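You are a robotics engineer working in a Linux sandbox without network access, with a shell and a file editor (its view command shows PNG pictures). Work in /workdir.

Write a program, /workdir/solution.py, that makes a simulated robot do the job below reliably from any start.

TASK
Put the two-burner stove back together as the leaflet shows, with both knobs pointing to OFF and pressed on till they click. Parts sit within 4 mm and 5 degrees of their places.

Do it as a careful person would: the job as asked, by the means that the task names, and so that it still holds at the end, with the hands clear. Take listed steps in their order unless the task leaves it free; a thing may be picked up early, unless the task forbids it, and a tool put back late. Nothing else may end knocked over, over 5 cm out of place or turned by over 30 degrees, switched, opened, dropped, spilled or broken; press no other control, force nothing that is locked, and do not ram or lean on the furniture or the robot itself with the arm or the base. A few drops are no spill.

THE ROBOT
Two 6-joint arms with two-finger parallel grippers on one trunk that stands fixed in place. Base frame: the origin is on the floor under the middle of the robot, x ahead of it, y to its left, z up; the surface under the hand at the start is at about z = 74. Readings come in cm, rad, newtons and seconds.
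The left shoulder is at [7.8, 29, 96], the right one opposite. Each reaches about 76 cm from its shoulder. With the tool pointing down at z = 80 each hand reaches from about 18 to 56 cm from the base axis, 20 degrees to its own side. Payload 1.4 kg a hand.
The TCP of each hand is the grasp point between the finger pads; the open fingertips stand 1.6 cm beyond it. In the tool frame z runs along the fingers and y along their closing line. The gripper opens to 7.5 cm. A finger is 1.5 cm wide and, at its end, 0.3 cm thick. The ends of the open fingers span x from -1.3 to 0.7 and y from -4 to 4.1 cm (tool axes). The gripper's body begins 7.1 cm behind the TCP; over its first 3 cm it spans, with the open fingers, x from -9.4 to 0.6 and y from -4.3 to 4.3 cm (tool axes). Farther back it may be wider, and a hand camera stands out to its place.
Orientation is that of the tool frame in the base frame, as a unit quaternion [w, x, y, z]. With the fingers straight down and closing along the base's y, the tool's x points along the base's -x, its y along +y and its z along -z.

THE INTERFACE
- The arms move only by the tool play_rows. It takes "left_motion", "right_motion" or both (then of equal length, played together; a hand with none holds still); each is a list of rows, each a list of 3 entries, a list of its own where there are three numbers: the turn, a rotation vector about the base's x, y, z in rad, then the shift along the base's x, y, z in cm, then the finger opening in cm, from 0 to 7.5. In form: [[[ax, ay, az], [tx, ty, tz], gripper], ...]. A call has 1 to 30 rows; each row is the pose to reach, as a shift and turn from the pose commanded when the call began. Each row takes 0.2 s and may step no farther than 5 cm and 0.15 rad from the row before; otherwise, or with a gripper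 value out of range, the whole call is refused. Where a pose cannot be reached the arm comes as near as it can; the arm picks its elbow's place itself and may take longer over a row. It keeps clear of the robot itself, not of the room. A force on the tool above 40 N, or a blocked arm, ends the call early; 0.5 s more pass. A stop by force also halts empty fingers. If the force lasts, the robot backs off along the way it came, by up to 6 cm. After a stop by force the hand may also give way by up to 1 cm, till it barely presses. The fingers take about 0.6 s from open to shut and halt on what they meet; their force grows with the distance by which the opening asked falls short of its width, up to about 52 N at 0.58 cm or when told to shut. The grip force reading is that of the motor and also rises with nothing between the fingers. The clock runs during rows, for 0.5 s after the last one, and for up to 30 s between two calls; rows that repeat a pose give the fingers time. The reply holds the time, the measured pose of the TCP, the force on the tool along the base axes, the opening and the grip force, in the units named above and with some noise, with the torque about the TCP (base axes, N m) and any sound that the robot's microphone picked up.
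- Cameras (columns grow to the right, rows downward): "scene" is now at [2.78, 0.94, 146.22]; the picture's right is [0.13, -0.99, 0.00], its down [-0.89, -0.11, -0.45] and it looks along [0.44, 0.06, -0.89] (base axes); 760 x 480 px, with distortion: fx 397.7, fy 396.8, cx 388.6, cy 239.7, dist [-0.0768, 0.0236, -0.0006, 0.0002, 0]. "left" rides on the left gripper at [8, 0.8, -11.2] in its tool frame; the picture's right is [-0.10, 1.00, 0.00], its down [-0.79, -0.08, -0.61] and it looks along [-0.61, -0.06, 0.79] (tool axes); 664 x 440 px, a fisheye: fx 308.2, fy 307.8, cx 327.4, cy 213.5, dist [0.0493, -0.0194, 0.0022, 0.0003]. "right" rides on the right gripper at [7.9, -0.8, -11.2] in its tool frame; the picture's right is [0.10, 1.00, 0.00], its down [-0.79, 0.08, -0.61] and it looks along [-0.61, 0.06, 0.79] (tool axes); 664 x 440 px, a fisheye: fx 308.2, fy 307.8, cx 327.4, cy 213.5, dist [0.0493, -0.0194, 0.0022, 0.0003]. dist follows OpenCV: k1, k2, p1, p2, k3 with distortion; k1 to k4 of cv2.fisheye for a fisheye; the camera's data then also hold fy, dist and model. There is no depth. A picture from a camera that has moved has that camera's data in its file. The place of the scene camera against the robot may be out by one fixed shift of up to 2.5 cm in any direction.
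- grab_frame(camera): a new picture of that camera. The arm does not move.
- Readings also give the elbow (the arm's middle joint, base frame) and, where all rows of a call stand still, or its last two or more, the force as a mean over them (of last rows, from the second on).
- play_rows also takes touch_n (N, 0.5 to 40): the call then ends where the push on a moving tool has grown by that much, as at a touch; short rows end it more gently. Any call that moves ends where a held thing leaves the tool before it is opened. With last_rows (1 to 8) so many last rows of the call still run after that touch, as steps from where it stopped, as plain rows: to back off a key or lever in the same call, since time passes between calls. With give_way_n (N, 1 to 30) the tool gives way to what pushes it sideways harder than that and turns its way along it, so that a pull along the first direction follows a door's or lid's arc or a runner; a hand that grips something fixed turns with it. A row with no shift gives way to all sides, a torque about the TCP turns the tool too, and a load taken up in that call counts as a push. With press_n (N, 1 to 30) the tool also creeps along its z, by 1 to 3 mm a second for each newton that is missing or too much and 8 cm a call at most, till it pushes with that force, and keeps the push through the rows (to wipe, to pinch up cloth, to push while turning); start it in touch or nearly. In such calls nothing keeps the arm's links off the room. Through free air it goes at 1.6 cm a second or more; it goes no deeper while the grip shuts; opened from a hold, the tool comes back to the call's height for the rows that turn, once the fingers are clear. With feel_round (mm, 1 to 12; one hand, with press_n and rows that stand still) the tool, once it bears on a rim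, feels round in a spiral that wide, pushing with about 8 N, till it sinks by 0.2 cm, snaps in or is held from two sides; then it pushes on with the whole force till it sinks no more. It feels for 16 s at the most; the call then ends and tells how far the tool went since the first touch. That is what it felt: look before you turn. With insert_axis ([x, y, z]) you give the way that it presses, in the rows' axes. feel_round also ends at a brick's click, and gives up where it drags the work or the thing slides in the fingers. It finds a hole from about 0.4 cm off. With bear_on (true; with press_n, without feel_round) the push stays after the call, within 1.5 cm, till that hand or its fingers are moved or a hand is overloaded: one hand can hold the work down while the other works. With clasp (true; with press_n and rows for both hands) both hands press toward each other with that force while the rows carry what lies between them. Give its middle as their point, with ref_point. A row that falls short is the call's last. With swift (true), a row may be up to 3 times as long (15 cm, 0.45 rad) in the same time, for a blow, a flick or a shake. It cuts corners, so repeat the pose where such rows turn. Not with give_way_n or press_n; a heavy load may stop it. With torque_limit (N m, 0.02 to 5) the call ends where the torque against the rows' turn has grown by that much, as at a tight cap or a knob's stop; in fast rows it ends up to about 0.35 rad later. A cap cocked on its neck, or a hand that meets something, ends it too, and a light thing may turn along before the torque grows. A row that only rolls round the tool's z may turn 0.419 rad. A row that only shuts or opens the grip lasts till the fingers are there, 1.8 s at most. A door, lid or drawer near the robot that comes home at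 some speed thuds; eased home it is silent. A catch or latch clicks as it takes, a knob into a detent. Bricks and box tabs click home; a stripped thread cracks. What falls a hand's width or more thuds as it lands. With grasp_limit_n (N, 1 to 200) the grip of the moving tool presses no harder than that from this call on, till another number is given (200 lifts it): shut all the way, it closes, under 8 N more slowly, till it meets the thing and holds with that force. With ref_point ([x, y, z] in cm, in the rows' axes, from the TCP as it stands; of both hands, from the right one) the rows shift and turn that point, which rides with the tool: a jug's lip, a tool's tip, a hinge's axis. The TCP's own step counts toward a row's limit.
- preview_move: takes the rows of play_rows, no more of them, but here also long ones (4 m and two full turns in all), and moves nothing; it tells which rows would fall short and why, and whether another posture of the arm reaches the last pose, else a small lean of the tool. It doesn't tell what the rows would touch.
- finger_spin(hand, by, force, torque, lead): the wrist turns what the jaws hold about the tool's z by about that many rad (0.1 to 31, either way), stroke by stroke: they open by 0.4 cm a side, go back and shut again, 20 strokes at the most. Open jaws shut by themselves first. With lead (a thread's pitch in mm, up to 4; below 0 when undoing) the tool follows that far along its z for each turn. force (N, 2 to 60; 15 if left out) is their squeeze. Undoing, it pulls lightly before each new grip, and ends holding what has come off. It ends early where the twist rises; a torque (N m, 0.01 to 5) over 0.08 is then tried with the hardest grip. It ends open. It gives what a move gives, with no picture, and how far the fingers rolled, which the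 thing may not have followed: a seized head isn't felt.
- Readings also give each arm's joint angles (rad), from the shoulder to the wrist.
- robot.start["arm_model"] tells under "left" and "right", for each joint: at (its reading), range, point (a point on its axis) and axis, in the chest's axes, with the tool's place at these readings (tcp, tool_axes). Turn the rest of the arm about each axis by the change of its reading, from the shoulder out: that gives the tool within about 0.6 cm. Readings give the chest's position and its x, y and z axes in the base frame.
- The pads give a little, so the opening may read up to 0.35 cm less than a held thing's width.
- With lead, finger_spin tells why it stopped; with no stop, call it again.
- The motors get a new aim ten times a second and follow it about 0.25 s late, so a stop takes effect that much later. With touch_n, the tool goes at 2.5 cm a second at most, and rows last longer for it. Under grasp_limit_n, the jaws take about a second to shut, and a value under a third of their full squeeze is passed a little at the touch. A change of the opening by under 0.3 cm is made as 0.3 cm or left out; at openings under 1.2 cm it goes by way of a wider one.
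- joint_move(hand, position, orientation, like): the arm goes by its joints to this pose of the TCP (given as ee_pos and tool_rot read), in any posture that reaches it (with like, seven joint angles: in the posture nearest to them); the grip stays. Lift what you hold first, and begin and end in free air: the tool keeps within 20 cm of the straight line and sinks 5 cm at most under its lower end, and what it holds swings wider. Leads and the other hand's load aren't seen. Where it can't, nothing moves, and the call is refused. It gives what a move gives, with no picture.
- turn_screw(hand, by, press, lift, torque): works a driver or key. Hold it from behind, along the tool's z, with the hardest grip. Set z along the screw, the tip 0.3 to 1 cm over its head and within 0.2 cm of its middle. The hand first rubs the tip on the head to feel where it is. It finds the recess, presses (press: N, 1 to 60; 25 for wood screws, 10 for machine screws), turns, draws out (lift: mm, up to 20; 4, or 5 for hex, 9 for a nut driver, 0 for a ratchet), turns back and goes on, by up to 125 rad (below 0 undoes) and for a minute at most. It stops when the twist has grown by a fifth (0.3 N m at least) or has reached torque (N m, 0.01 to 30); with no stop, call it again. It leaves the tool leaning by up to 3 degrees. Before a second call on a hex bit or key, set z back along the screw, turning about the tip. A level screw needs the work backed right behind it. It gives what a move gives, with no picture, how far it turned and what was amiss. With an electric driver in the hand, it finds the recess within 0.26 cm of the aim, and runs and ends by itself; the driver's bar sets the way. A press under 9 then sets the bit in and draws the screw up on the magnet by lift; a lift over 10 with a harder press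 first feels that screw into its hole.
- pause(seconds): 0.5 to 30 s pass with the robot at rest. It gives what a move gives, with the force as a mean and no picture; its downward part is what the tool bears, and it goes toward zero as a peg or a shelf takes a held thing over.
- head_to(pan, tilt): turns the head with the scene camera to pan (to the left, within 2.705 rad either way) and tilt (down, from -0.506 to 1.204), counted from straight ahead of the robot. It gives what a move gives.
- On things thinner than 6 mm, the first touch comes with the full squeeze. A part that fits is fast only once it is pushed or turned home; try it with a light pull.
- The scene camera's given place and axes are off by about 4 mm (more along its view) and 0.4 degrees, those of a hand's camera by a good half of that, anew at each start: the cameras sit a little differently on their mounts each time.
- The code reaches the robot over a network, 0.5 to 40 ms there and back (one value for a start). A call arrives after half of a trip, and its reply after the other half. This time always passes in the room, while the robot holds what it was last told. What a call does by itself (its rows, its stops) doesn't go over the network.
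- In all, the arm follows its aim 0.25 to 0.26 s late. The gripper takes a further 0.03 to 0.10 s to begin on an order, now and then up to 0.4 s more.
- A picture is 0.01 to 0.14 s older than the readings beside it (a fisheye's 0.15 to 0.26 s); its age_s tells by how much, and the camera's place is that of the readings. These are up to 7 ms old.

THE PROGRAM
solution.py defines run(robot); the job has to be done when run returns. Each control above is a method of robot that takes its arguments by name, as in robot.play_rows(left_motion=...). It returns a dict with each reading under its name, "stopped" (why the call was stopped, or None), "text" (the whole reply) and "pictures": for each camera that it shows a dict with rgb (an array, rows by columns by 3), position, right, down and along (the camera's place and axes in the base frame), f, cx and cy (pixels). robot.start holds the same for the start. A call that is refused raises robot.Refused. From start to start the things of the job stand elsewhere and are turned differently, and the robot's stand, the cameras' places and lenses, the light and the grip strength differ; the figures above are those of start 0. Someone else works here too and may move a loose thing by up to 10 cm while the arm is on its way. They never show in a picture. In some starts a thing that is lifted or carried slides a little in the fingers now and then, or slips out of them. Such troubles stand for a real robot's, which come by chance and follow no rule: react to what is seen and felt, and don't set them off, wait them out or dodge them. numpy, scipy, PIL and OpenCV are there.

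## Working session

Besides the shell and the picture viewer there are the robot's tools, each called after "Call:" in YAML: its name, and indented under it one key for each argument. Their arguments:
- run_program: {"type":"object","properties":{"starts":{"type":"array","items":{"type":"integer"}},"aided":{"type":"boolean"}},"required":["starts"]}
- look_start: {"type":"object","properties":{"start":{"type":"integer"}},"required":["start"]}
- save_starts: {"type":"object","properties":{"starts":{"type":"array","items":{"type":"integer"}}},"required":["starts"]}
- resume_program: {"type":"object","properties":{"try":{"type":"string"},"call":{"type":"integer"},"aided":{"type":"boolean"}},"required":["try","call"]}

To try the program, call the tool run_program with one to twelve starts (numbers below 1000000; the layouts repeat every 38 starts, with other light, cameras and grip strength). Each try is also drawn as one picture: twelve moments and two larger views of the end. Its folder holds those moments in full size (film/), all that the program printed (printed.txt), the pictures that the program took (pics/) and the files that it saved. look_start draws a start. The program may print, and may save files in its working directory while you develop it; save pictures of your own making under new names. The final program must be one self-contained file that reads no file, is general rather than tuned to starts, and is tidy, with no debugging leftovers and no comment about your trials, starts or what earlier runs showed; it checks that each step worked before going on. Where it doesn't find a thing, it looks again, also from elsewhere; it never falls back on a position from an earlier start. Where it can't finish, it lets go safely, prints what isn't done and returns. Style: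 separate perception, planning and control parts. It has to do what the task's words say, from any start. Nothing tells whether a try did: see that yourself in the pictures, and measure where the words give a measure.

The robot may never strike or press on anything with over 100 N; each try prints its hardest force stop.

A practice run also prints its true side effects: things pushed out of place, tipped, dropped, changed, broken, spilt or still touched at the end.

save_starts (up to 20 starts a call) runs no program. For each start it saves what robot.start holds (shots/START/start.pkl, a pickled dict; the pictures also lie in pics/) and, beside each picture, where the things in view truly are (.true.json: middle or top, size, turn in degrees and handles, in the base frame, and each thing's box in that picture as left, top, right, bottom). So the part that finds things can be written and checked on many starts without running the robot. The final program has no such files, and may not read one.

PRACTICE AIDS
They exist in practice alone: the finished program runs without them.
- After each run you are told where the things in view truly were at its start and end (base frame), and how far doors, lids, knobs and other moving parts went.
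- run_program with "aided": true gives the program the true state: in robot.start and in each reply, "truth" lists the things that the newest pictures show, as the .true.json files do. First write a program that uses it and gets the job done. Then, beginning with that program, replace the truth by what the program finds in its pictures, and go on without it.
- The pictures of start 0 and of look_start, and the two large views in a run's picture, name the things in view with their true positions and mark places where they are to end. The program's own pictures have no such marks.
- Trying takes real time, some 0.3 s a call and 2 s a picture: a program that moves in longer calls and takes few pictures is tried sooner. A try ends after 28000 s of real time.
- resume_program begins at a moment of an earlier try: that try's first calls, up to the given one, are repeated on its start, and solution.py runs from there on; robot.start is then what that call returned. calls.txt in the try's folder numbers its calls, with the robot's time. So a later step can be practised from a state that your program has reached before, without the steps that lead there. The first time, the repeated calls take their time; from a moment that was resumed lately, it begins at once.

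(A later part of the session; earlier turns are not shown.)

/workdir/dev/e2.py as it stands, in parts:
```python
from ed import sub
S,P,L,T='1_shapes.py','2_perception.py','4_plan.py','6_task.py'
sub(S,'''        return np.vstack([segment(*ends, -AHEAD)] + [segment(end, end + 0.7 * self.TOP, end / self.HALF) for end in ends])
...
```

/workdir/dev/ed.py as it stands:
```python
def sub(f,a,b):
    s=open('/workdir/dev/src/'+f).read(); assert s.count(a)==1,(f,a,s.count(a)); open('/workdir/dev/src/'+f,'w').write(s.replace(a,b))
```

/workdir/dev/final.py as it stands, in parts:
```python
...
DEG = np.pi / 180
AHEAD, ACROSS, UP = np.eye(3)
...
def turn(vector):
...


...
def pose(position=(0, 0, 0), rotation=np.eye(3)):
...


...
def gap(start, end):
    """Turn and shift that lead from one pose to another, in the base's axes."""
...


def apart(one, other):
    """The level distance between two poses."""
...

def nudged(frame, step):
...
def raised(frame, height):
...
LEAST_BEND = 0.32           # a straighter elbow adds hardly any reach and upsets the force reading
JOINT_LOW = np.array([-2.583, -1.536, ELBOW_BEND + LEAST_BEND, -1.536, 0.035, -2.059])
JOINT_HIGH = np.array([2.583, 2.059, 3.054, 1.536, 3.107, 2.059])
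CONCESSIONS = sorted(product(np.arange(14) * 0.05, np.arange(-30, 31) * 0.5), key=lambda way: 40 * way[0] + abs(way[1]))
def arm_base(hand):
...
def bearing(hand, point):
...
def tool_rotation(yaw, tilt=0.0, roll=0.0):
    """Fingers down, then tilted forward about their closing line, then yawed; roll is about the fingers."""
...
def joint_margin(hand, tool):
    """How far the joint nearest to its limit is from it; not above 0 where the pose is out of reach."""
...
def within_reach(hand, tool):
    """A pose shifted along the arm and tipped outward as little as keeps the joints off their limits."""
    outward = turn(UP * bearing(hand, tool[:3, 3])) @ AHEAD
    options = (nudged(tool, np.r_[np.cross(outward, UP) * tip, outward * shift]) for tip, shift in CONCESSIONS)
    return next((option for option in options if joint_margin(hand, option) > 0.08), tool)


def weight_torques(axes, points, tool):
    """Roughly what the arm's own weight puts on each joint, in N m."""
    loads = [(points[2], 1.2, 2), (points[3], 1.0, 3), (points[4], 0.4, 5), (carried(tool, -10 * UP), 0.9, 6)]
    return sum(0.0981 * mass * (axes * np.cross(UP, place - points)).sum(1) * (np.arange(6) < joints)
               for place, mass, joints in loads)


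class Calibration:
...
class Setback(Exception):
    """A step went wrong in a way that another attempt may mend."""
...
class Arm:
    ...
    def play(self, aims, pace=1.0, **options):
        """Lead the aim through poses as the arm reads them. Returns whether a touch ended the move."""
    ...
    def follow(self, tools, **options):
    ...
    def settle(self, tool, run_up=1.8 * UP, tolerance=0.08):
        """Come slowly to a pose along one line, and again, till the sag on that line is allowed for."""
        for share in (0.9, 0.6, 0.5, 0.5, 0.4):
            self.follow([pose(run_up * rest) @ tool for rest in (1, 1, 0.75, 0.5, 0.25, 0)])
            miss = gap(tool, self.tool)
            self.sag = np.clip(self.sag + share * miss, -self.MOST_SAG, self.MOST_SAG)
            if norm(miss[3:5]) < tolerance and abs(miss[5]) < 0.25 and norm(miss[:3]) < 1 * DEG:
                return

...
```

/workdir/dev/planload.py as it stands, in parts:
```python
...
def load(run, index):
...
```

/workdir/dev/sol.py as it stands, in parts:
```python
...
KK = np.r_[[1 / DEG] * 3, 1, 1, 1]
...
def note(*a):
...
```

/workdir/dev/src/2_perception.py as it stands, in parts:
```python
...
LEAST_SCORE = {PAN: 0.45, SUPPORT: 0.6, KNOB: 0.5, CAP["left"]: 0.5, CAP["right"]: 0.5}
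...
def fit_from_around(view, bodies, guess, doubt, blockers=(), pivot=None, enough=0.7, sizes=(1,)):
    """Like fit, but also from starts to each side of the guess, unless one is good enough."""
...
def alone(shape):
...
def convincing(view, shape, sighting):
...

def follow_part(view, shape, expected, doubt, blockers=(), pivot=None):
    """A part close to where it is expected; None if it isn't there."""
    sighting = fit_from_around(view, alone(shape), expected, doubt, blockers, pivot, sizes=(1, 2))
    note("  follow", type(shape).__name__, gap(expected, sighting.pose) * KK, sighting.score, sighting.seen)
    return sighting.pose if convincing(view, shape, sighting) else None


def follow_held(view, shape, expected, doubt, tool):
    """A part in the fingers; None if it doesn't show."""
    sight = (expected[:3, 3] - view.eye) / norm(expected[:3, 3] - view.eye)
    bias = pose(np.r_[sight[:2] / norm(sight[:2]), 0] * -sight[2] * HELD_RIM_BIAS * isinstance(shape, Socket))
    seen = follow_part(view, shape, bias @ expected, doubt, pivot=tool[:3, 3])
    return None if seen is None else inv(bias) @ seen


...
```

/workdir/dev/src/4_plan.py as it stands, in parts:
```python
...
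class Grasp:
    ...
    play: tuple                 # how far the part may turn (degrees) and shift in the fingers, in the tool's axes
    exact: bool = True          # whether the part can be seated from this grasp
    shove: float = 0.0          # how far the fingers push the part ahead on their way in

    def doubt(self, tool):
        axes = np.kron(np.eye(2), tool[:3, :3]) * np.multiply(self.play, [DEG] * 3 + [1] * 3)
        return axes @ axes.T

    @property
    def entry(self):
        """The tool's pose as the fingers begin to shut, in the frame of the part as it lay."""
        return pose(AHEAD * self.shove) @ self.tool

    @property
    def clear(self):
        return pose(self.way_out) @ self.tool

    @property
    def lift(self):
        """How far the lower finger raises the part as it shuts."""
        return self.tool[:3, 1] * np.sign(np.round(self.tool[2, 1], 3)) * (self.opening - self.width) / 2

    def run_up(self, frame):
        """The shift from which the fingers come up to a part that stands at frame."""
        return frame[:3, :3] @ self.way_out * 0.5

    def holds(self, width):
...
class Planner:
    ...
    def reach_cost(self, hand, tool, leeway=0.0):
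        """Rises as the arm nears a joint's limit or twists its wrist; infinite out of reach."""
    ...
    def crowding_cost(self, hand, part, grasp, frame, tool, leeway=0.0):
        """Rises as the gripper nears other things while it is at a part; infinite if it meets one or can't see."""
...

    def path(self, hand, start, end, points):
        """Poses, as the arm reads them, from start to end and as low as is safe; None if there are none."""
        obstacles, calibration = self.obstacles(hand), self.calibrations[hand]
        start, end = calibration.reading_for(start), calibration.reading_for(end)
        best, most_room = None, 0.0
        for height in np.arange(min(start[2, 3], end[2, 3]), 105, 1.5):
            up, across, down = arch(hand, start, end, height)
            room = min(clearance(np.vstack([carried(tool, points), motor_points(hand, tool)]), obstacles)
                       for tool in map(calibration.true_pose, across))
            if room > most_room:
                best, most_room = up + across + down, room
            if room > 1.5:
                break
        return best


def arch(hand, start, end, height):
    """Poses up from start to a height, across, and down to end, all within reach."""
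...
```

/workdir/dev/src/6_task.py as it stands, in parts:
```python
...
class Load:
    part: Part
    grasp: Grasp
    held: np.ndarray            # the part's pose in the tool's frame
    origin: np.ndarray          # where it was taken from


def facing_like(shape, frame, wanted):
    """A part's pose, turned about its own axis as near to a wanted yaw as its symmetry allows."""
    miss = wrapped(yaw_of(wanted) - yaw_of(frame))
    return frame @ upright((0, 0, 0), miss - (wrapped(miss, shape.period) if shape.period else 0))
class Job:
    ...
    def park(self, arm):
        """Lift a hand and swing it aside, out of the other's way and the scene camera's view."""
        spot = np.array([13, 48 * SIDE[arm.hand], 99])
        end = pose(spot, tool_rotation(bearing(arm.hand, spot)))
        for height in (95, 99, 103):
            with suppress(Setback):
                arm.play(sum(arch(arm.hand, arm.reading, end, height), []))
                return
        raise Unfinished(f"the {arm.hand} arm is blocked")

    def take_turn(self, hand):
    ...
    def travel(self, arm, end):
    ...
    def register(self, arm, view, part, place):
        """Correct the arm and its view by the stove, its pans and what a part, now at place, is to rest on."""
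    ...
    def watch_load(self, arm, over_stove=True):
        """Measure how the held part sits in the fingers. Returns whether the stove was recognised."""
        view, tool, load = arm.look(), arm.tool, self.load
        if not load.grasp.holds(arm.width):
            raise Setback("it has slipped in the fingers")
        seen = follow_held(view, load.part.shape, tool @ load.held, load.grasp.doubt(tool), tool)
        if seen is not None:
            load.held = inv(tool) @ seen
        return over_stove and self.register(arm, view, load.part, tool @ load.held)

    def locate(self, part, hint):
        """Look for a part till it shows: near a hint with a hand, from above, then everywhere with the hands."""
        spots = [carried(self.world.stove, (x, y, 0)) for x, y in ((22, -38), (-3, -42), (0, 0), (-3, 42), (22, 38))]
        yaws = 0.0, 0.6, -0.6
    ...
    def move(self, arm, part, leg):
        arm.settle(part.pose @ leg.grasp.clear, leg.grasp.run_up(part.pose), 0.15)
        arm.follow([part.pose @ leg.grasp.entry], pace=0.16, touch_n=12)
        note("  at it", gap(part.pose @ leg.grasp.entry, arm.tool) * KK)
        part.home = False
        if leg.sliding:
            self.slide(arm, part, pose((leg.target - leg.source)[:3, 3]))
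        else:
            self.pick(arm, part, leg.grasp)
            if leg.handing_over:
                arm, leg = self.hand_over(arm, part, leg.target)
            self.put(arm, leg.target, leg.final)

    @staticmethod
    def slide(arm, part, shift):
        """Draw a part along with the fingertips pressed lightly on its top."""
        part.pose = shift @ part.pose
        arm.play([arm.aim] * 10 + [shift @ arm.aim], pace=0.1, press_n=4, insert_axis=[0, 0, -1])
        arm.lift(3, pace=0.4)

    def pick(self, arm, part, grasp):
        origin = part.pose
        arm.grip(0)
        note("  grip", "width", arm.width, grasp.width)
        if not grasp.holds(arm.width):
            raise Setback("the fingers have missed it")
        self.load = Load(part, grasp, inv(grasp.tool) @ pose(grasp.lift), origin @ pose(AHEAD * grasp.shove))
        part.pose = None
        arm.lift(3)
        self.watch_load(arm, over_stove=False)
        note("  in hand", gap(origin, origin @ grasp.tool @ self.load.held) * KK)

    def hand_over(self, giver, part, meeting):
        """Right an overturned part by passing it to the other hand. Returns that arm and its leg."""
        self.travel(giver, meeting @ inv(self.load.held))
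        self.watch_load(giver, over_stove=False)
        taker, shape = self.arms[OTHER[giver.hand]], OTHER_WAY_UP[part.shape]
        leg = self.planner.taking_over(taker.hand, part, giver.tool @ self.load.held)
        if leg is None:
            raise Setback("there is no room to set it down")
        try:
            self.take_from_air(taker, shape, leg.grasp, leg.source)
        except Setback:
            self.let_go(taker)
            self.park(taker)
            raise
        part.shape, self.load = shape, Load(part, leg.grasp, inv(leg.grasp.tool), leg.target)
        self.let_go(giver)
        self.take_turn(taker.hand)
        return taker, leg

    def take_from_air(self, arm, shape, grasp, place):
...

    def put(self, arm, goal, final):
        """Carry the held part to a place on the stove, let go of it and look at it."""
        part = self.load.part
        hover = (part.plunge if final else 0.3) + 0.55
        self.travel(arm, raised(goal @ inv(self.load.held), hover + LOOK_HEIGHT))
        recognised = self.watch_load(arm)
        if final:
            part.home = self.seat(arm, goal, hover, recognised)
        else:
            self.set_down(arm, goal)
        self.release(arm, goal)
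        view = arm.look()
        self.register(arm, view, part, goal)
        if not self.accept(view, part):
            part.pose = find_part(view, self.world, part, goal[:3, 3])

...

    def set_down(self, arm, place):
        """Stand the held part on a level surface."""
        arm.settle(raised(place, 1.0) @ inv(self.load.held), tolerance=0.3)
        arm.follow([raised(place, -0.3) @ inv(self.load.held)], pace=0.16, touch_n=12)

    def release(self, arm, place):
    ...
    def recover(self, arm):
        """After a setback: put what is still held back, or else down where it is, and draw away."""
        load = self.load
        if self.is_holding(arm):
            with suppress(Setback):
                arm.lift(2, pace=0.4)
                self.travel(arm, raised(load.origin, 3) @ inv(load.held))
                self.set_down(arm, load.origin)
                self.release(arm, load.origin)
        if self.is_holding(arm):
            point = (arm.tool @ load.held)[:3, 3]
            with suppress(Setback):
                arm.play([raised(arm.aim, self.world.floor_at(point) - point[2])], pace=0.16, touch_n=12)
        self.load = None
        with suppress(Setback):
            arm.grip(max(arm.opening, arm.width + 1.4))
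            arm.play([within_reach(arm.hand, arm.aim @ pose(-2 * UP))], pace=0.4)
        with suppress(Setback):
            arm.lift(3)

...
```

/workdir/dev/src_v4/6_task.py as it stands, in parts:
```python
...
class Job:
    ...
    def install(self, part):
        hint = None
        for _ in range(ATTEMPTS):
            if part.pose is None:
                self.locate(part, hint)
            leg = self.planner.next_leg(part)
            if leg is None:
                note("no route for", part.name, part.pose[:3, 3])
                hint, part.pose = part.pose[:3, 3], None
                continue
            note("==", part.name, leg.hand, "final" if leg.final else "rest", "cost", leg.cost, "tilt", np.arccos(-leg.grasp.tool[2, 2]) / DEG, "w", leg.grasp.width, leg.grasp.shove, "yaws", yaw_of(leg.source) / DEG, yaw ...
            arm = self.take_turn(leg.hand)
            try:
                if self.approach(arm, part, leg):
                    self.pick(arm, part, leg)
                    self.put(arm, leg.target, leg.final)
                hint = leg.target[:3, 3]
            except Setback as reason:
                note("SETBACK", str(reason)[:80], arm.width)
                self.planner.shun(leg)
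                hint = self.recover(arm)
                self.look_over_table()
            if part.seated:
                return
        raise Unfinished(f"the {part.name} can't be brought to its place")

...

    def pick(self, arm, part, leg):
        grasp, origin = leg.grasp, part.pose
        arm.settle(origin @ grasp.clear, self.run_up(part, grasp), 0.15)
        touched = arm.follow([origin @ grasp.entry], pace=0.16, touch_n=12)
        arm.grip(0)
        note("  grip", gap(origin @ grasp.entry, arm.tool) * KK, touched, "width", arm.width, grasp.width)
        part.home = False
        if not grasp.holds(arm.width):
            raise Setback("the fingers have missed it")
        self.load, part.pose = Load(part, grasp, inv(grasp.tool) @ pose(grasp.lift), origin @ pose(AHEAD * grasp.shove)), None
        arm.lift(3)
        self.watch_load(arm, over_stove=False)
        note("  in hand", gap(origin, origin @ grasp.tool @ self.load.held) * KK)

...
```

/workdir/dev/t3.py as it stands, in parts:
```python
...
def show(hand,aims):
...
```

```bash
cd /workdir/dev; grep -h "follow Overturned" ../runs/03[01]*/notes.txt ../runs/029*/notes.txt | awk '{print $(NF-1)}' | sort | head -8 | xargs; cat > e3.py <<'EOF'
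from ed import sub
A,P,L,C,T='3_arm.py','2_perception.py','4_plan.py','5_control.py','6_task.py'
sub(P,'''def follow_part(view, shape, expected, doubt, blockers=(), pivot=None):
    """A part close to where it is expected; None if it isn't there."""
    sighting = fit_from_around(view, alone(shape), expected, doubt, blockers, pivot, sizes=(1, 2))
''','''def follow_part(view, shape, expected, doubt, blockers):
    """A part close to where it is expected; None if it isn't there."""
    sighting = fit_from_around(view, alone(shape), expected, doubt, blockers, sizes=(1, 2))
''')
sub(P,'''    """A part in the fingers; None if it doesn't show."""
''','''    """A held part's pose: the expected one if it shows only faintly, None if it doesn't show."""
''')
sub(P,'''    seen = follow_part(view, shape, bias @ expected, doubt, pivot=tool[:3, 3])
    return None if seen is None else inv(bias) @ seen
''','''    sighting = fit_from_around(view, alone(shape), bias @ expected, doubt, pivot=tool[:3, 3], sizes=(1, 2))
    note("  follow", type(shape).__name__, gap(bias @ expected, sighting.pose) * KK, sighting.score, sighting.seen)
    if convincing(view, shape, sighting):
        return inv(bias) @ sighting.pose
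    return expected if sighting.score > 0.67 * LEAST_SCORE.get(shape, 0.45) else None
''')
sub(A,'''    outward = turn(UP * bearing(hand, tool[:3, 3])) @ AHEAD
    options = (nudged(tool, np.r_[np.cross(outward, UP) * tip, outward * shift]) for tip, shift in CONCESSIONS)
    return next((option for option in options if joint_margin(hand, option) > 0.08), tool)
''','''    outward = turn(UP * bearing(hand, tool[:3, 3])) @ AHEAD
    room = max(apart(tool, pose(arm_base(hand))) - TRUNK_ZONE, 0)
    options = (nudged(tool, np.r_[np.cross(outward, UP) * tip, outward * shift])
               for tip, shift in CONCESSIONS if -shift <= room)
    return next((option for option in options if joint_margin(hand, option) > 0.08), tool)


def in_the_open(hand, tool):
    """A pose with the fingers down, near the tool but clear of the table, the trunk and the leaflet."""
    spot = np.clip(tool[:3, 3], (32, -60, 95), (45, 60, 105))
    return within_reach(hand, pose(spot, tool_rotation(bearing(hand, spot))))
''')
sub(A,'''JOINT_LOW =''','''TRUNK_ZONE = 24.0           # nearer than this to the arm's base, the hand may meet the trunk
JOINT_LOW =''')
sub(L,'''    def run_up(self, frame):
''','''    @property
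    def held(self):
        """The part's pose in the tool's frame once the fingers are shut."""
        return inv(self.tool) @ pose(self.lift)

    def run_up(self, frame):
''')
sub(L,'''    def path(self, hand, start, end, points):
''','''    def can_finish(self, leg, part, held):
        """Whether a leg can bring its part to the target while it sits in the fingers as it does."""
        tool = leg.target @ inv(held)
        return (norm(gap(leg.grasp.held, held)[:3]) < 7 * DEG
                or max(self.reach_cost(leg.hand, tool), self.crowding_cost(leg.hand, part, leg.grasp, leg.target, tool)) < np.inf)

    def path(self, hand, start, end, points):
''')
sub(L,'''        tool = leg.target @ inv(held)
        return (norm(gap(leg.grasp.held, held)[:3]) < 7 * DEG
                or max(self.reach_cost(leg.hand, tool), self.crowding_cost(leg.hand, part, leg.grasp, leg.target, tool)) < np.inf)
''','''        if norm(gap(leg.grasp.held, held)[:3]) < 7 * DEG:
            return True
        tool = leg.target @ inv(held)
        return self.reach_cost(leg.hand, tool) + self.crowding_cost(leg.hand, part, leg.grasp, leg.target, tool) < np.inf
''')
sub(C,'''            miss = gap(tool, self.tool)
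            self.sag''','''            if gap(self.aim, self.reading)[5] > 0.7:
                raise Setback("something holds the hand up")
            miss = gap(tool, self.tool)
            self.sag''')
sub(T,'''    part: Part
    grasp: Grasp
    held: np.ndarray            # the part's pose in the tool's frame
    origin: np.ndarray          # where it was taken from
''','''    part: Part
    leg: Leg
    held: np.ndarray            # the part's pose in the tool's frame
    origin: np.ndarray          # where it can be put back

    @property
    def grasp(self):
        return self.leg.grasp
''')
sub(T,'''        for height in (95, 99, 103):
            with suppress(Setback):
                arm.play(sum(arch(arm.hand, arm.reading, end, height), []))
                return
''','''        for height in (95, 99, 103, 99):
            with suppress(Setback):
                arm.play(sum(arch(arm.hand, arm.reading, end, height), []))
                return
            with suppress(Setback):
                arm.play([in_the_open(arm.hand, arm.reading)], pace=0.5)
''')
sub(T,'''        if not load.grasp.holds(arm.width):
            raise Setback("it has slipped in the fingers")
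        seen = follow_held(view, load.part.shape, tool @ load.held, load.grasp.doubt(tool), tool)
        if seen is not None:
            load.held = inv(tool) @ seen
        return over_stove and self.register(arm, view, load.part, tool @ load.held)
''','''        seen = follow_held(view, load.part.shape, tool @ load.held, load.grasp.doubt(tool), tool)
        if seen is None or not load.grasp.holds(arm.width):
            raise Setback("it doesn't sit in the fingers as it should")
        load.held = inv(tool) @ seen
        if not self.planner.can_finish(load.leg, load.part, load.held):
            raise Setback("it has turned too far in the fingers")
        return over_stove and self.register(arm, view, load.part, seen)
''')
sub(T,'''            self.pick(arm, part, leg.grasp)
''','''            self.pick(arm, part, leg)
''')
sub(T,'''    def pick(self, arm, part, grasp):
        origin = part.pose
''','''    def pick(self, arm, part, leg):
        origin, grasp = part.pose, leg.grasp
''')
sub(T,'''        self.load = Load(part, grasp, inv(grasp.tool) @ pose(grasp.lift), origin @ pose(AHEAD * grasp.shove))
        part.pose = None
''','''        self.load, part.pose = Load(part, leg, grasp.held, origin @ pose(AHEAD * grasp.shove)), None
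''')
sub(T,'Load(part, leg.grasp, inv(leg.grasp.tool), leg.target)','Load(part, leg, leg.grasp.held, leg.target)')
sub(T,'''            self.set_down(arm, goal)
''','''            self.set_down(arm, goal @ inv(self.load.held))
''')
sub(T,'''    def set_down(self, arm, place):
        """Stand the held part on a level surface."""
        arm.settle(raised(place, 1.0) @ inv(self.load.held), tolerance=0.3)
        arm.follow([raised(place, -0.3) @ inv(self.load.held)], pace=0.16, touch_n=12)
''','''    @staticmethod
    def set_down(arm, tool):
        """Lower the tool to a pose in which the held part stands on a level surface."""
        arm.settle(raised(tool, 1.0), tolerance=0.3)
        arm.follow([raised(tool, -0.3)], pace=0.16, touch_n=12)
''')
sub(T,'''            with suppress(Setback):
                arm.lift(2, pace=0.4)
                self.travel(arm, raised(load.origin, 3) @ inv(load.held))
                self.set_down(arm, load.origin)
''','''            as_taken = load.origin @ inv(load.grasp.held)
            with suppress(Setback):
                arm.lift(2, pace=0.4)
                self.travel(arm, raised(as_taken, 3))
                self.set_down(arm, as_taken)
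''')
EOF
PYTHONPATH=. python e3.py; ./final.sh;  awk 'length>120{print FILENAME":"FNR": "length": "$0}' final.py; ./build.sh; grep -n "def move" -A16 src/6_task.py
```

```text
0.47 0.49 0.50 0.51 0.52 0.52 0.52 0.52
1974 final.py
final.py:1376: 121:         return self.reach_cost(leg.hand, tool) + self.crowding_cost(leg.hand, part, leg.grasp, leg.target, tool) < np.inf
248:    def move(self, arm, part, leg):
249-        arm.settle(part.pose @ leg.grasp.clear, leg.grasp.run_up(part.pose), 0.15)
250-        arm.follow([part.pose @ leg.grasp.entry], pace=0.16, touch_n=12)
251-        note("  at it", gap(part.pose @ leg.grasp.entry, arm.tool) * KK)
252-        part.home = False
253-        if leg.sliding:
254-            self.slide(arm, part, pose((leg.target - leg.source)[:3, 3]))
255-        else:
256-            self.pick(arm, part, leg)
257-            if leg.handing_over:
258-                arm, leg = self.hand_over(arm, part, leg.target)
259-            self.put(arm, leg.target, leg.final)
260-
261-    @staticmethod
262-    def slide(arm, part, shift):
263-        """Draw a part along with the fingertips pressed lightly on its top."""
264-        part.pose = shift @ part.pose
```

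```bash
cd /workdir/dev; cat > e4.py <<'EOF'
from ed import sub
A,P,L,C,T='3_arm.py','2_perception.py','4_plan.py','5_control.py','6_task.py'
sub(L,'''        tool = leg.target @ inv(held)
        return self.reach_cost(leg.hand, tool) + self.crowding_cost(leg.hand, part, leg.grasp, leg.target, tool) < np.inf
''','''        hand, tool = leg.hand, leg.target @ inv(held)
        return self.reach_cost(hand, tool) + self.crowding_cost(hand, part, leg.grasp, leg.target, tool) < np.inf
''')
sub(T,'''            if leg.handing_over:
                arm, leg = self.hand_over(arm, part, leg.target)
            self.put(arm, leg.target, leg.final)
''','''            self.put(self.hand_over(arm, part, leg.target) if leg.handing_over else arm)
''')
sub(T,'''passing it to the other hand. Returns that arm and its leg."""''','''passing it to the other hand. Returns that arm."""''')
sub(T,'''        return taker, leg
''','''        return taker
''')
sub(T,'''    def put(self, arm, goal, final):
        """Carry the held part to a place on the stove, let go of it and look at it."""
        part = self.load.part
''','''    def put(self, arm):
        """Carry the held part to its target on the stove, let go of it and look at it."""
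        part, goal, final = self.load.part, self.load.leg.target, self.load.leg.final
''')
sub(T,'''                self.release(arm, load.origin)
''','''                self.release(arm, load.origin)
                return
''')
EOF
PYTHONPATH=. python e4.py; ./final.sh;  awk 'length>120{print FILENAME":"FNR": "length": "$0}' final.py; ./build.sh
```

```text
1973 final.py
```

Call:
run_program:
  starts: [162,115,156,153,155,157,159,161,163,165,167,169]
  aided: true

```text
start 162: the program ran to its end; ended at 772 s after 445 calls; force stops 0; side effects: none; picture: runs/033_start162/film.png
truly, at the start (base frame, cm): two-burner stove middle [38.4, 13.4, 77.7], turned -90.0 degrees; drip pan middle [26.0, 62.3, 75.0], turned -89.0 degrees; large burner cup middle [49.0, -22.1, 75.4], turned 43.0 degrees; large flame ring middle [43.6, 46.6, 75.2], turned -91.0 degrees; large burner cap middle [36.9, -20.4, 75.0], turned 93.0 degrees; pan support middle [45.1, 61.7, 77.0], turned -88.0 degrees; drip pan middle [29.3, -38.4, 75.0], turned 3.0 degrees; small burner cup middle [50.3, 46.2, 75.4], turned -88.0 degrees; small flame ring middle [59.1, -19.2, 75.1], turned -166.0 degrees; small burner cap middle [34.9, 48.0, 75.0], turned 4.0 degrees; pan support middle [46.7, -36.2, 77.0], turned -91.0 degrees; stove knob middle [22.7, 45.0, 75.5], turned -53.0 degrees; stove knob middle [29.9, -24.5, 75.5], turned -81.0 degrees; green stove tray middle [36.3, 56.0, 74.6], turned -88.0 degrees; blue stove tray middle [37.8, -30.7, 74.6], turned -91.0 degrees; stove leaflet middle [64.5, 12.0, 87.3], turned -90.0 degrees
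truly, at the end (base frame, cm): two-burner stove middle [38.4, 13.4, 77.7], turned -90.0 degrees; drip pan middle [40.7, 25.4, 80.8], turned -165.0 degrees; large burner cup middle [40.5, 25.4, 81.5], turned 109.0 degrees; large flame ring middle [40.4, 25.4, 82.7], turned -136.0 degrees; large burner cap middle [40.4, 25.4, 83.6], turned 135.0 degrees; pan support middle [40.6, 25.4, 82.8], turned -179.0 degrees; drip pan middle [40.9, 1.5, 80.8], turned 150.0 degrees; small burner cup middle [40.8, 1.4, 81.5], turned -146.0 degrees; small flame ring middle [40.8, 1.4, 82.7], turned -121.0 degrees; small burner cap middle [40.8, 1.4, 83.6], turned -56.0 degrees; pan support middle [40.9, 1.3, 82.8], turned -89.0 degrees; stove knob middle [27.2, 18.3, 81.5], turned -90.0 degrees; stove knob middle [27.2, 8.3, 81.5], turned -90.0 degrees; green stove tray middle [36.3, 56.0, 74.6], turned -88.0 degrees; blue stove tray middle [37.8, -30.7, 74.6], turned -91.0 degrees

start 115: the program ran to its end; ended at 845 s after 461 calls; force stops 0; side effects: none; picture: runs/033_start115/film.png
truly, at the start (base frame, cm): two-burner stove middle [42.7, -2.7, 77.7], turned -89.0 degrees; drip pan middle [35.9, 47.2, 75.0], turned -112.0 degrees; large burner cup middle [72.7, -32.0, 75.0], turned -88.0 degrees; large flame ring middle [51.9, 29.6, 75.2], turned -88.0 degrees; large burner cap middle [31.1, -34.2, 75.0], turned 14.0 degrees; pan support middle [56.0, 45.5, 77.0], turned -88.0 degrees; drip pan middle [37.5, -52.2, 75.0], turned -89.0 degrees; small burner cup middle [59.8, 26.6, 75.4], turned 80.0 degrees; small flame ring middle [52.6, -38.1, 75.2], turned 51.0 degrees; small burner cap middle [41.2, 27.9, 75.0], turned 0.0 degrees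; pan support middle [56.3, -51.9, 77.0], turned -89.0 degrees; stove knob middle [33.0, 33.3, 75.5], turned 9.0 degrees; stove knob middle [31.3, -41.5, 75.5], turned 168.0 degrees; green stove tray middle [47.1, 39.9, 74.6], turned -88.0 degrees; blue stove tray middle [47.3, -46.6, 74.6], turned -89.0 degrees; roti cloth middle [50.6, 68.1, 75.3], its own corners [[43.0, 68.6, 74.1], [50.6, 72.8, 74.1], [63.2, 73.2, 74.1], [51.9, 63.0, 74.1]], 30% lying open
truly, at the end (base frame, cm): two-burner stove middle [42.7, -2.7, 77.7], turned -89.0 degrees; drip pan middle [44.8, 9.4, 80.8], turned -171.0 degrees; large burner cup middle [44.7, 9.3, 81.5], turned -25.0 degrees; large flame ring middle [44.7, 9.4, 82.7], turned -147.0 degrees; large burner cap middle [44.6, 9.3, 83.6], turned 121.0 degrees; pan support middle [44.8, 9.3, 82.8], turned -88.0 degrees; drip pan middle [45.4, -14.8, 80.8], turned -43.0 degrees; small burner cup middle [45.2, -14.7, 81.5], turned 111.0 degrees; small flame ring middle [45.1, -14.7, 82.7], turned 97.0 degrees; small burner cap middle [45.1, -14.7, 83.6], turned 16.0 degrees; pan support middle [45.3, -14.8, 82.8], turned -88.0 degrees; stove knob middle [31.3, 2.0, 81.5], turned -88.0 degrees; stove knob middle [31.6, -8.0, 81.5], turned -88.0 degrees; blue stove tray middle [47.3, -46.6, 74.6], turned -89.0 degrees; green stove tray middle [47.2, 39.9, 74.6], turned -88.0 degrees

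start 156: the program ran to its end; ended at 663 s after 191 calls; force stops 0; side effects: stove cup0 on the floor; picture: runs/033_start156/film.png
truly, at the start (base frame, cm): two-burner stove middle [44.5, -3.0, 77.7], turned -90.0 degrees; drip pan middle [36.9, 46.1, 75.0], turned -88.0 degrees; large burner cup middle [74.8, -33.4, 75.0], turned 131.0 degrees; large flame ring middle [50.2, 29.8, 75.2], turned -24.0 degrees; large burner cap middle [43.2, -35.1, 75.0], turned -90.0 degrees; pan support middle [55.7, 46.4, 77.0], turned -88.0 degrees; drip pan middle [35.3, -53.5, 75.0], turned 57.0 degrees; small burner cup middle [62.5, 33.4, 75.4], turned -15.0 degrees; small flame ring middle [52.2, -31.5, 75.3], turned -33.0 degrees; small burner cap middle [39.8, 34.7, 75.0], turned -92.0 degrees; pan support middle [57.0, -50.8, 77.0], turned -90.0 degrees; stove knob middle [32.6, 32.5, 75.5], turned 32.0 degrees; stove knob middle [36.3, -36.2, 75.5], turned 71.0 degrees; green stove tray middle [46.9, 40.9, 74.6], turned -88.0 degrees; blue stove tray middle [48.0, -45.5, 74.6], turned -90.0 degrees; roti cloth middle [50.6, 68.1, 75.3], its own corners [[43.0, 68.6, 74.1], [50.6, 72.8, 74.1], [63.2, 73.2, 74.1], [51.9, 63.0, 74.1]], 30% lying open
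truly, at the end (base frame, cm): two-burner stove middle [44.5, -3.0, 77.7], turned -90.0 degrees; drip pan middle [46.9, 9.0, 80.8], turned -148.0 degrees; large flame ring middle [50.2, 29.8, 75.2], turned -24.0 degrees; large burner cap middle [43.2, -35.1, 75.0], turned -90.0 degrees; pan support middle [55.7, 46.4, 77.0], turned -88.0 degrees; drip pan middle [46.7, -15.1, 80.8], turned 101.0 degrees; small burner cup middle [62.5, 33.4, 75.4], turned -15.0 degrees; small flame ring middle [52.2, -31.5, 75.3], turned -33.0 degrees; small burner cap middle [39.8, 34.7, 75.0], turned -92.0 degrees; pan support middle [57.0, -50.8, 77.0], turned -90.0 degrees; stove knob middle [32.6, 32.5, 75.5], turned 32.0 degrees; stove knob middle [36.3, -36.2, 75.5], turned 71.0 degrees; blue stove tray middle [48.0, -45.5, 74.6], turned -90.0 degrees; green stove tray middle [46.9, 40.9, 74.6], turned -88.0 degrees
Stopped: the large burner cup isn't in sight. Not in place: large burner cup, small burner cup, large flame ring, small flame ring, large burner cap, small burner cap, left pan support, right pan support, left knob, right knob

start 153: the program ran to its end; ended at 838 s after 472 calls; force stops 0; side effects: none; picture: runs/033_start153/film.png
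truly, at the start (base frame, cm): two-burner stove middle [42.7, -2.7, 77.7], turned -89.0 degrees; drip pan middle [35.9, 47.2, 75.0], turned -112.0 degrees; large burner cup middle [72.7, -31.9, 75.0], turned -87.0 degrees; large flame ring middle [51.8, 29.7, 75.2], turned -88.0 degrees; large burner cap middle [31.1, -34.2, 75.0], turned 14.0 degrees; pan support middle [56.0, 45.5, 77.0], turned -88.0 degrees; drip pan middle [37.6, -52.2, 75.0], turned -89.0 degrees; small burner cup middle [59.7, 26.6, 75.4], turned 80.0 degrees; small flame ring middle [52.6, -38.1, 75.2], turned 51.0 degrees; small burner cap middle [41.2, 27.9, 75.0], turned 0.0 degrees; pan support middle [56.4, -51.8, 77.0], turned -89.0 degrees; stove knob middle [33.0, 33.3, 75.5], turned 9.0 degrees; stove knob middle [31.4, -41.5, 75.5], turned 168.0 degrees; green stove tray middle [47.1, 39.9, 74.6], turned -88.0 degrees; roti cloth middle [50.6, 68.1, 75.3], its own corners [[43.0, 68.6, 74.1], [50.6, 72.8, 74.1], [63.2, 73.2, 74.1], [51.9, 63.1, 74.1]], 30% lying open; blue stove tray middle [47.3, -46.6, 74.6], turned -89.0 degrees
truly, at the end (base frame, cm): two-burner stove middle [42.7, -2.7, 77.7], turned -89.0 degrees; drip pan middle [44.6, 9.4, 80.8], turned -170.0 degrees; large burner cup middle [44.7, 9.4, 81.5], turned -40.0 degrees; large flame ring middle [44.7, 9.4, 82.7], turned -118.0 degrees; large burner cap middle [44.6, 9.3, 83.6], turned 121.0 degrees; pan support middle [44.7, 9.3, 82.8], turned -89.0 degrees; drip pan middle [45.3, -14.7, 80.8], turned -43.0 degrees; small burner cup middle [45.2, -14.6, 81.5], turned 111.0 degrees; small flame ring middle [45.1, -14.6, 82.7], turned 98.0 degrees; small burner cap middle [45.1, -14.6, 83.6], turned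 16.0 degrees; pan support middle [45.4, -14.6, 82.8], turned -88.0 degrees; stove knob middle [31.3, 2.0, 81.5], turned -88.0 degrees; stove knob middle [31.6, -8.0, 81.5], turned -88.0 degrees; blue stove tray middle [47.3, -46.6, 74.6], turned -89.0 degrees; green stove tray middle [47.1, 39.9, 74.6], turned -88.0 degrees

start 155: the program ran to its end; ended at 827 s after 476 calls; force stops 0; side effects: none; picture: runs/033_start155/film.png
truly, at the start (base frame, cm): two-burner stove middle [42.8, -7.8, 77.7], turned -88.0 degrees; drip pan middle [32.5, 42.4, 75.0], turned 76.0 degrees; large burner cup middle [57.5, -39.2, 75.4], turned -41.0 degrees; large flame ring middle [49.2, 22.4, 75.3], turned 72.0 degrees; large burner cap middle [37.6, -41.7, 75.0], turned 151.0 degrees; pan support middle [52.2, 40.6, 77.0], turned -90.0 degrees; drip pan middle [32.1, -55.9, 75.0], turned -168.0 degrees; small burner cup middle [59.3, 25.2, 75.4], turned -120.0 degrees; small flame ring middle [47.4, -40.1, 75.2], turned -90.0 degrees; small burner cap middle [35.6, 22.1, 75.0], turned 3.0 degrees; pan support middle [52.0, -55.8, 77.0], turned -90.0 degrees; stove knob middle [29.2, 29.2, 75.5], turned 116.0 degrees; stove knob middle [27.3, -39.8, 75.5], turned 153.0 degrees; green stove tray middle [43.2, 35.3, 74.6], turned -90.0 degrees; roti cloth middle [45.6, 63.1, 75.3], its own corners [[38.0, 63.6, 74.1], [45.6, 67.8, 74.1], [58.2, 68.2, 74.1], [46.9, 58.0, 74.1]], 30% lying open; blue stove tray middle [43.0, -50.5, 74.6], turned -90.0 degrees
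truly, at the end (base frame, cm): two-burner stove middle [42.8, -7.8, 77.7], turned -88.0 degrees; drip pan middle [44.8, 4.3, 80.8], turned 3.0 degrees; large burner cup middle [44.7, 4.2, 81.5], turned 51.0 degrees; large flame ring middle [44.6, 4.2, 82.7], turned 121.0 degrees; large burner cap middle [44.6, 4.2, 83.6], turned -148.0 degrees; pan support middle [44.8, 4.2, 82.8], turned -88.0 degrees; drip pan middle [45.6, -19.7, 80.8], turned -106.0 degrees; small burner cup middle [45.5, -19.8, 81.5], turned 169.0 degrees; small flame ring middle [45.5, -19.8, 82.7], turned -73.0 degrees; small burner cap middle [45.4, -19.8, 83.6], turned -86.0 degrees; pan support middle [45.5, -19.8, 82.8], turned -88.0 degrees; stove knob middle [31.4, -3.2, 81.5], turned -89.0 degrees; stove knob middle [31.7, -13.2, 81.5], turned -88.0 degrees; blue stove tray middle [43.0, -50.5, 74.6], turned -90.0 degrees; green stove tray middle [43.2, 35.3, 74.6], turned -90.0 degrees; roti cloth middle [45.6, 63.1, 75.3], its own corners [[38.0, 63.6, 74.1], [45.6, 67.8, 74.1], [58.2, 68.2, 74.1], [46.9, 58.0, 74.1]], 30% lying open

start 157: the program ran to its end; ended at 725 s after 435 calls; force stops 0; side effects: none; picture: runs/033_start157/film.png
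truly, at the start (base frame, cm): two-burner stove middle [45.3, 7.9, 77.7], turned -91.0 degrees; drip pan middle [40.1, 57.5, 75.0], turned -92.0 degrees; large burner cup middle [65.3, -23.0, 75.4], turned 17.0 degrees; large flame ring middle [53.8, 41.2, 75.2], turned -92.0 degrees; large burner cap middle [44.9, -24.8, 75.0], turned -88.0 degrees; pan support middle [58.9, 56.7, 77.0], turned -92.0 degrees; drip pan middle [37.2, -40.0, 75.0], turned -94.0 degrees; small burner cup middle [64.1, 43.8, 75.4], turned 11.0 degrees; small flame ring middle [52.4, -25.0, 75.2], turned -94.0 degrees; small burner cap middle [42.4, 46.0, 75.0], turned 90.0 degrees; pan support middle [56.0, -41.0, 77.0], turned -94.0 degrees; stove knob middle [33.2, 43.4, 75.5], turned -91.0 degrees; stove knob middle [35.2, -28.7, 75.5], turned -113.0 degrees; blue stove tray middle [47.3, -35.1, 74.6], turned -94.0 degrees; green stove tray middle [49.7, 51.7, 74.6], turned -92.0 degrees
truly, at the end (base frame, cm): two-burner stove middle [45.3, 7.9, 77.7], turned -91.0 degrees; drip pan middle [47.6, 19.8, 80.8], turned -137.0 degrees; large burner cup middle [47.8, 19.8, 81.5], turned 95.0 degrees; large flame ring middle [47.7, 19.8, 82.7], turned -137.0 degrees; large burner cap middle [47.7, 19.8, 83.6], turned -13.0 degrees; pan support middle [47.7, 19.9, 82.8], turned -91.0 degrees; drip pan middle [47.3, -4.0, 80.8], turned -48.0 degrees; small burner cup middle [47.5, -4.2, 81.5], turned -64.0 degrees; small flame ring middle [47.5, -4.2, 82.7], turned -64.0 degrees; small burner cap middle [47.4, -4.2, 83.6], turned 30.0 degrees; pan support middle [47.5, -4.1, 82.8], turned -91.0 degrees; stove knob middle [34.1, 13.0, 81.5], turned -90.0 degrees; stove knob middle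 [34.0, 3.0, 81.5], turned -91.0 degrees; blue stove tray middle [47.4, -35.1, 74.6], turned -94.0 degrees

start 159: the program ran to its end; ended at 796 s after 458 calls; force stops 0; side effects: none; picture: runs/033_start159/film.png
truly, at the start (base frame, cm): two-burner stove middle [41.1, 11.6, 77.7], turned -89.0 degrees; drip pan middle [37.2, 63.7, 75.0], turned 10.0 degrees; large burner cup middle [59.6, -23.1, 75.4], turned 0.0 degrees; large flame ring middle [52.4, 44.1, 75.2], turned -90.0 degrees; large burner cap middle [43.2, -20.1, 75.0], turned -90.0 degrees; pan support middle [57.0, 59.8, 77.0], turned -90.0 degrees; drip pan middle [38.2, -36.0, 75.0], turned -90.0 degrees; small burner cup middle [60.9, 40.5, 75.4], turned -15.0 degrees; small flame ring middle [51.7, -18.6, 75.2], turned 134.0 degrees; small burner cap middle [42.5, 46.8, 75.0], turned -156.0 degrees; pan support middle [57.0, -35.8, 77.0], turned -90.0 degrees; stove knob middle [31.8, 46.2, 75.5], turned -136.0 degrees; stove knob middle [34.0, -23.1, 75.5], turned -103.0 degrees; blue stove tray middle [48.0, -30.5, 74.6], turned -90.0 degrees; green stove tray middle [48.0, 54.5, 74.6], turned -90.0 degrees
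truly, at the end (base frame, cm): two-burner stove middle [41.1, 11.6, 77.7], turned -89.0 degrees; drip pan middle [43.3, 23.7, 80.8], turned -49.0 degrees; large burner cup middle [43.2, 23.7, 81.5], turned 31.0 degrees; large flame ring middle [43.2, 23.8, 82.7], turned -134.0 degrees; large burner cap middle [43.2, 23.7, 83.6], turned -13.0 degrees; pan support middle [43.2, 23.7, 82.8], turned -89.0 degrees; drip pan middle [43.5, -0.2, 80.8], turned -14.0 degrees; small burner cup middle [43.7, -0.3, 81.5], turned -60.0 degrees; small flame ring middle [43.7, -0.2, 82.7], turned 104.0 degrees; small burner cap middle [43.7, -0.2, 83.6], turned 129.0 degrees; pan support middle [43.7, -0.4, 82.8], turned -89.0 degrees; stove knob middle [29.8, 16.5, 81.5], turned -88.0 degrees; stove knob middle [30.0, 6.5, 81.5], turned -89.0 degrees; green stove tray middle [48.0, 54.5, 74.6], turned -90.0 degrees; blue stove tray middle [48.0, -30.5, 74.6], turned -90.0 degrees

start 161: the program ran to its end; ended at 692 s after 406 calls; force stops 0; side effects: none; picture: runs/033_start161/film.png
truly, at the start (base frame, cm): two-burner stove middle [39.9, 1.0, 77.7], turned -90.0 degrees; drip pan middle [31.5, 52.9, 75.0], turned 71.0 degrees; large burner cup middle [53.4, -31.5, 75.4], turned -63.0 degrees; large flame ring middle [48.0, 35.2, 75.2], turned -88.0 degrees; large burner cap middle [33.2, -30.5, 75.0], turned -104.0 degrees; pan support middle [52.1, 51.0, 77.0], turned -88.0 degrees; drip pan middle [32.1, -45.1, 75.0], turned -70.0 degrees; small burner cup middle [55.7, 35.4, 75.4], turned -148.0 degrees; small flame ring middle [65.3, -29.9, 74.8], turned -131.0 degrees; small burner cap middle [37.4, 37.3, 75.0], turned -80.0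 degrees; pan support middle [52.0, -45.8, 77.0], turned -90.0 degrees; stove knob middle [28.2, 32.9, 75.5], turned 29.0 degrees; stove knob middle [26.1, -28.6, 75.5], turned -96.0 degrees; green stove tray middle [43.3, 45.4, 74.6], turned -88.0 degrees; blue stove tray middle [43.0, -40.5, 74.6], turned -90.0 degrees; roti cloth middle [45.6, 73.1, 75.3], its own corners [[38.0, 73.6, 74.1], [45.6, 77.8, 74.1], [58.2, 78.2, 74.1], [46.9, 68.1, 74.1]], 30% lying open
truly, at the end (base frame, cm): two-burner stove middle [39.9, 1.0, 77.7], turned -90.0 degrees; drip pan middle [42.3, 13.0, 80.8], turned 12.0 degrees; large burner cup middle [42.2, 13.1, 81.5], turned -3.0 degrees; large flame ring middle [42.1, 13.1, 82.7], turned -149.0 degrees; large burner cap middle [42.1, 13.0, 83.6], turned -89.0 degrees; pan support middle [42.4, 12.9, 82.8], turned -90.0 degrees; drip pan middle [42.2, -11.0, 80.8], turned -25.0 degrees; small burner cup middle [42.2, -11.0, 81.5], turned 167.0 degrees; small flame ring middle [42.2, -11.0, 82.7], turned -100.0 degrees; small burner cap middle [42.2, -11.0, 83.6], turned -140.0 degrees; pan support middle [42.1, -11.1, 82.8], turned -90.0 degrees; stove knob middle [28.7, 6.0, 81.5], turned -90.0 degrees; stove knob middle [28.6, -4.0, 81.5], turned -90.0 degrees; blue stove tray middle [43.0, -40.5, 74.6], turned -90.0 degrees; green stove tray middle [43.3, 45.4, 74.6], turned -88.0 degrees

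start 163: the program ran to its end; ended at 946 s after 540 calls; force stops 0; side effects: none; picture: runs/033_start163/film.png
truly, at the start (base frame, cm): two-burner stove middle [45.0, 6.0, 77.7], turned -91.0 degrees; drip pan middle [38.3, 56.5, 75.0], turned -90.0 degrees; large burner cup middle [68.9, -21.9, 75.1], turned -15.0 degrees; large flame ring middle [52.6, 40.7, 75.2], turned -90.0 degrees; large burner cap middle [43.2, -25.1, 75.0], turned -90.0 degrees; pan support middle [57.1, 56.4, 77.0], turned -90.0 degrees; drip pan middle [36.5, -44.5, 75.0], turned 156.0 degrees; small burner cup middle [62.2, 43.1, 75.4], turned -18.0 degrees; small flame ring middle [54.3, -22.5, 75.2], turned -162.0 degrees; small burner cap middle [41.6, 42.6, 75.0], turned -66.0 degrees; pan support middle [57.0, -40.8, 77.0], turned -90.0 degrees; stove knob middle [34.2, 40.6, 75.5], turned -55.0 degrees; stove knob middle [35.5, -28.8, 75.5], turned 16.0 degrees; blue stove tray middle [48.0, -35.5, 74.6], turned -90.0 degrees; green stove tray middle [48.1, 51.1, 74.6], turned -90.0 degrees
truly, at the end (base frame, cm): two-burner stove middle [45.0, 6.0, 77.7], turned -91.0 degrees; drip pan middle [47.5, 17.9, 80.8], turned -137.0 degrees; large burner cup middle [47.5, 17.9, 81.5], turned 57.0 degrees; large flame ring middle [47.5, 18.0, 82.7], turned -136.0 degrees; large burner cap middle [47.6, 18.0, 83.6], turned 30.0 degrees; pan support middle [47.7, 18.1, 82.8], turned -91.0 degrees; drip pan middle [47.1, -6.2, 80.8], turned -130.0 degrees; small burner cup middle [47.0, -6.0, 81.5], turned -64.0 degrees; small flame ring middle [47.0, -6.0, 82.7], turned -59.0 degrees; small burner cap middle [47.0, -5.9, 83.6], turned -127.0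 degrees; pan support middle [47.0, -6.0, 82.8], turned -91.0 degrees; stove knob middle [33.9, 11.3, 81.5], turned -90.0 degrees; stove knob middle [33.7, 1.3, 81.5], turned -92.0 degrees; green stove tray middle [48.2, 51.0, 74.6], turned -90.0 degrees

start 165: the program ran to its end; ended at 714 s after 425 calls; force stops 0; side effects: none; picture: runs/033_start165/film.png
truly, at the start (base frame, cm): two-burner stove middle [43.6, 1.9, 77.7], turned -91.0 degrees; drip pan middle [30.3, 49.5, 75.0], turned -123.0 degrees; large burner cup middle [48.1, -30.9, 75.4], turned -2.0 degrees; large flame ring middle [46.6, 32.2, 75.2], turned 82.0 degrees; large burner cap middle [37.9, -30.6, 75.0], turned -91.0 degrees; pan support middle [51.6, 50.0, 77.0], turned -90.0 degrees; drip pan middle [32.5, -46.4, 75.0], turned -91.0 degrees; small burner cup middle [58.2, 30.2, 75.4], turned 104.0 degrees; small flame ring middle [67.9, -31.7, 74.8], turned -130.0 degrees; small burner cap middle [37.8, 34.4, 75.0], turned -90.0 degrees; pan support middle [51.3, -46.6, 77.0], turned -91.0 degrees; stove knob middle [28.6, 34.4, 75.5], turned -55.0 degrees; stove knob middle [28.7, -30.4, 75.5], turned -161.0 degrees; blue stove tray middle [42.4, -41.1, 74.6], turned -91.0 degrees; stove leaflet middle [69.5, 2.0, 87.3], turned -90.0 degrees
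truly, at the end (base frame, cm): two-burner stove middle [43.6, 1.9, 77.7], turned -91.0 degrees; drip pan middle [46.1, 13.8, 80.8], turned 160.0 degrees; large burner cup middle [46.0, 13.9, 81.5], turned 43.0 degrees; large flame ring middle [46.0, 13.9, 82.7], turned -24.0 degrees; large burner cap middle [46.0, 13.8, 83.6], turned -62.0 degrees; pan support middle [46.1, 13.8, 82.8], turned -91.0 degrees; drip pan middle [45.7, -10.2, 80.8], turned -34.0 degrees; small burner cup middle [45.6, -10.2, 81.5], turned 74.0 degrees; small flame ring middle [45.5, -10.2, 82.7], turned -101.0 degrees; small burner cap middle [45.5, -10.1, 83.6], turned -135.0 degrees; pan support middle [45.7, -10.2, 82.8], turned -91.0 degrees; stove knob middle [32.4, 7.0, 81.5], turned -91.0 degrees; stove knob middle [32.3, -3.0, 81.5], turned -91.0 degrees; green stove tray middle [42.6, 44.7, 74.6], turned -90.0 degrees; blue stove tray middle [42.4, -41.1, 74.6], turned -91.0 degrees

start 167: the program ran to its end; ended at 848 s after 481 calls; force stops 0; side effects: none; picture: runs/033_start167/film.png
truly, at the start (base frame, cm): two-burner stove middle [50.2, -8.4, 77.7], turned -87.0 degrees; drip pan middle [43.2, 40.0, 75.0], turned -90.0 degrees; large burner cup middle [77.8, -43.9, 75.0], turned 128.0 degrees; large flame ring middle [57.4, 24.1, 75.2], turned -90.0 degrees; large burner cap middle [49.4, -40.1, 75.0], turned 165.0 degrees; pan support middle [62.0, 39.8, 77.0], turned -90.0 degrees; drip pan middle [42.6, -59.1, 75.0], turned 113.0 degrees; small burner cup middle [66.6, 24.1, 75.4], turned -90.0 degrees; small flame ring middle [57.4, -40.1, 75.2], turned -90.0 degrees; small burner cap middle [47.3, 20.9, 75.1], turned 132.0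 degrees; pan support middle [62.0, -55.8, 77.0], turned -90.0 degrees; stove knob middle [39.0, 24.1, 75.5], turned -55.0 degrees; stove knob middle [39.0, -40.1, 75.5], turned -160.0 degrees; blue stove tray middle [53.0, -50.5, 74.6], turned -90.0 degrees
truly, at the end (base frame, cm): two-burner stove middle [50.2, -8.4, 77.7], turned -87.0 degrees; drip pan middle [51.6, 3.7, 80.8], turned -131.0 degrees; large burner cup middle [51.7, 3.8, 81.5], turned 122.0 degrees; large flame ring middle [51.7, 3.8, 82.7], turned -86.0 degrees; large burner cap middle [51.7, 3.8, 83.6], turned -162.0 degrees; pan support middle [51.7, 3.7, 82.8], turned -87.0 degrees; drip pan middle [53.2, -20.3, 80.8], turned 175.0 degrees; small burner cup middle [53.1, -20.2, 81.5], turned -157.0 degrees; small flame ring middle [53.2, -20.2, 82.7], turned -57.0 degrees; small burner cap middle [53.1, -20.3, 83.6], turned 153.0 degrees; pan support middle [53.1, -20.3, 82.8], turned -87.0 degrees; stove knob middle [38.7, -4.1, 81.5], turned -86.0 degrees; stove knob middle [39.3, -14.1, 81.5], turned -87.0 degrees

start 169: the program ran to its end; ended at 722 s after 418 calls; force stops 0; side effects: none; picture: runs/033_start169/film.png
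truly, at the start (base frame, cm): two-burner stove middle [46.5, 2.3, 77.7], turned -88.0 degrees; drip pan middle [37.0, 49.6, 75.0], turned -90.0 degrees; large burner cup middle [64.9, -28.8, 75.4], turned 115.0 degrees; large flame ring middle [53.0, 32.2, 75.2], turned -16.0 degrees; large burner cap middle [42.4, -30.9, 75.0], turned -88.0 degrees; pan support middle [55.8, 49.4, 77.0], turned -90.0 degrees; drip pan middle [35.7, -45.8, 75.0], turned 104.0 degrees; small burner cup middle [62.5, 35.7, 75.4], turned -38.0 degrees; small flame ring middle [51.6, -30.5, 75.2], turned -88.0 degrees; small burner cap middle [40.0, 31.5, 75.0], turned -31.0 degrees; pan support middle [56.9, -46.0, 77.0], turned -88.0 degrees; stove knob middle [32.8, 33.7, 75.5], turned -55.0 degrees; stove knob middle [35.1, -33.4, 75.5], turned -34.0 degrees; blue stove tray middle [47.6, -41.1, 74.6], turned -88.0 degrees; green stove tray middle [46.8, 44.1, 74.6], turned -90.0 degrees
truly, at the end (base frame, cm): two-burner stove middle [46.5, 2.3, 77.7], turned -88.0 degrees; drip pan middle [48.4, 14.4, 80.8], turned -133.0 degrees; large burner cup middle [48.3, 14.4, 81.5], turned 135.0 degrees; large flame ring middle [48.4, 14.3, 82.7], turned -89.0 degrees; large burner cap middle [48.3, 14.3, 83.6], turned -56.0 degrees; pan support middle [48.3, 14.4, 82.8], turned -88.0 degrees; drip pan middle [49.2, -9.5, 80.8], turned 136.0 degrees; small burner cup middle [49.3, -9.7, 81.5], turned -96.0 degrees; small flame ring middle [49.3, -9.6, 82.7], turned -71.0 degrees; small burner cap middle [49.3, -9.7, 83.6], turned 1.0 degrees; pan support middle [49.3, -9.6, 82.8], turned -88.0 degrees; stove knob middle [35.1, 6.8, 81.5], turned -88.0 degrees; stove knob middle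 [35.5, -3.1, 81.5], turned -88.0 degrees; green stove tray middle [46.8, 44.1, 74.6], turned -90.0 degrees; blue stove tray middle [47.7, -41.1, 74.6], turned -88.0 degrees
```

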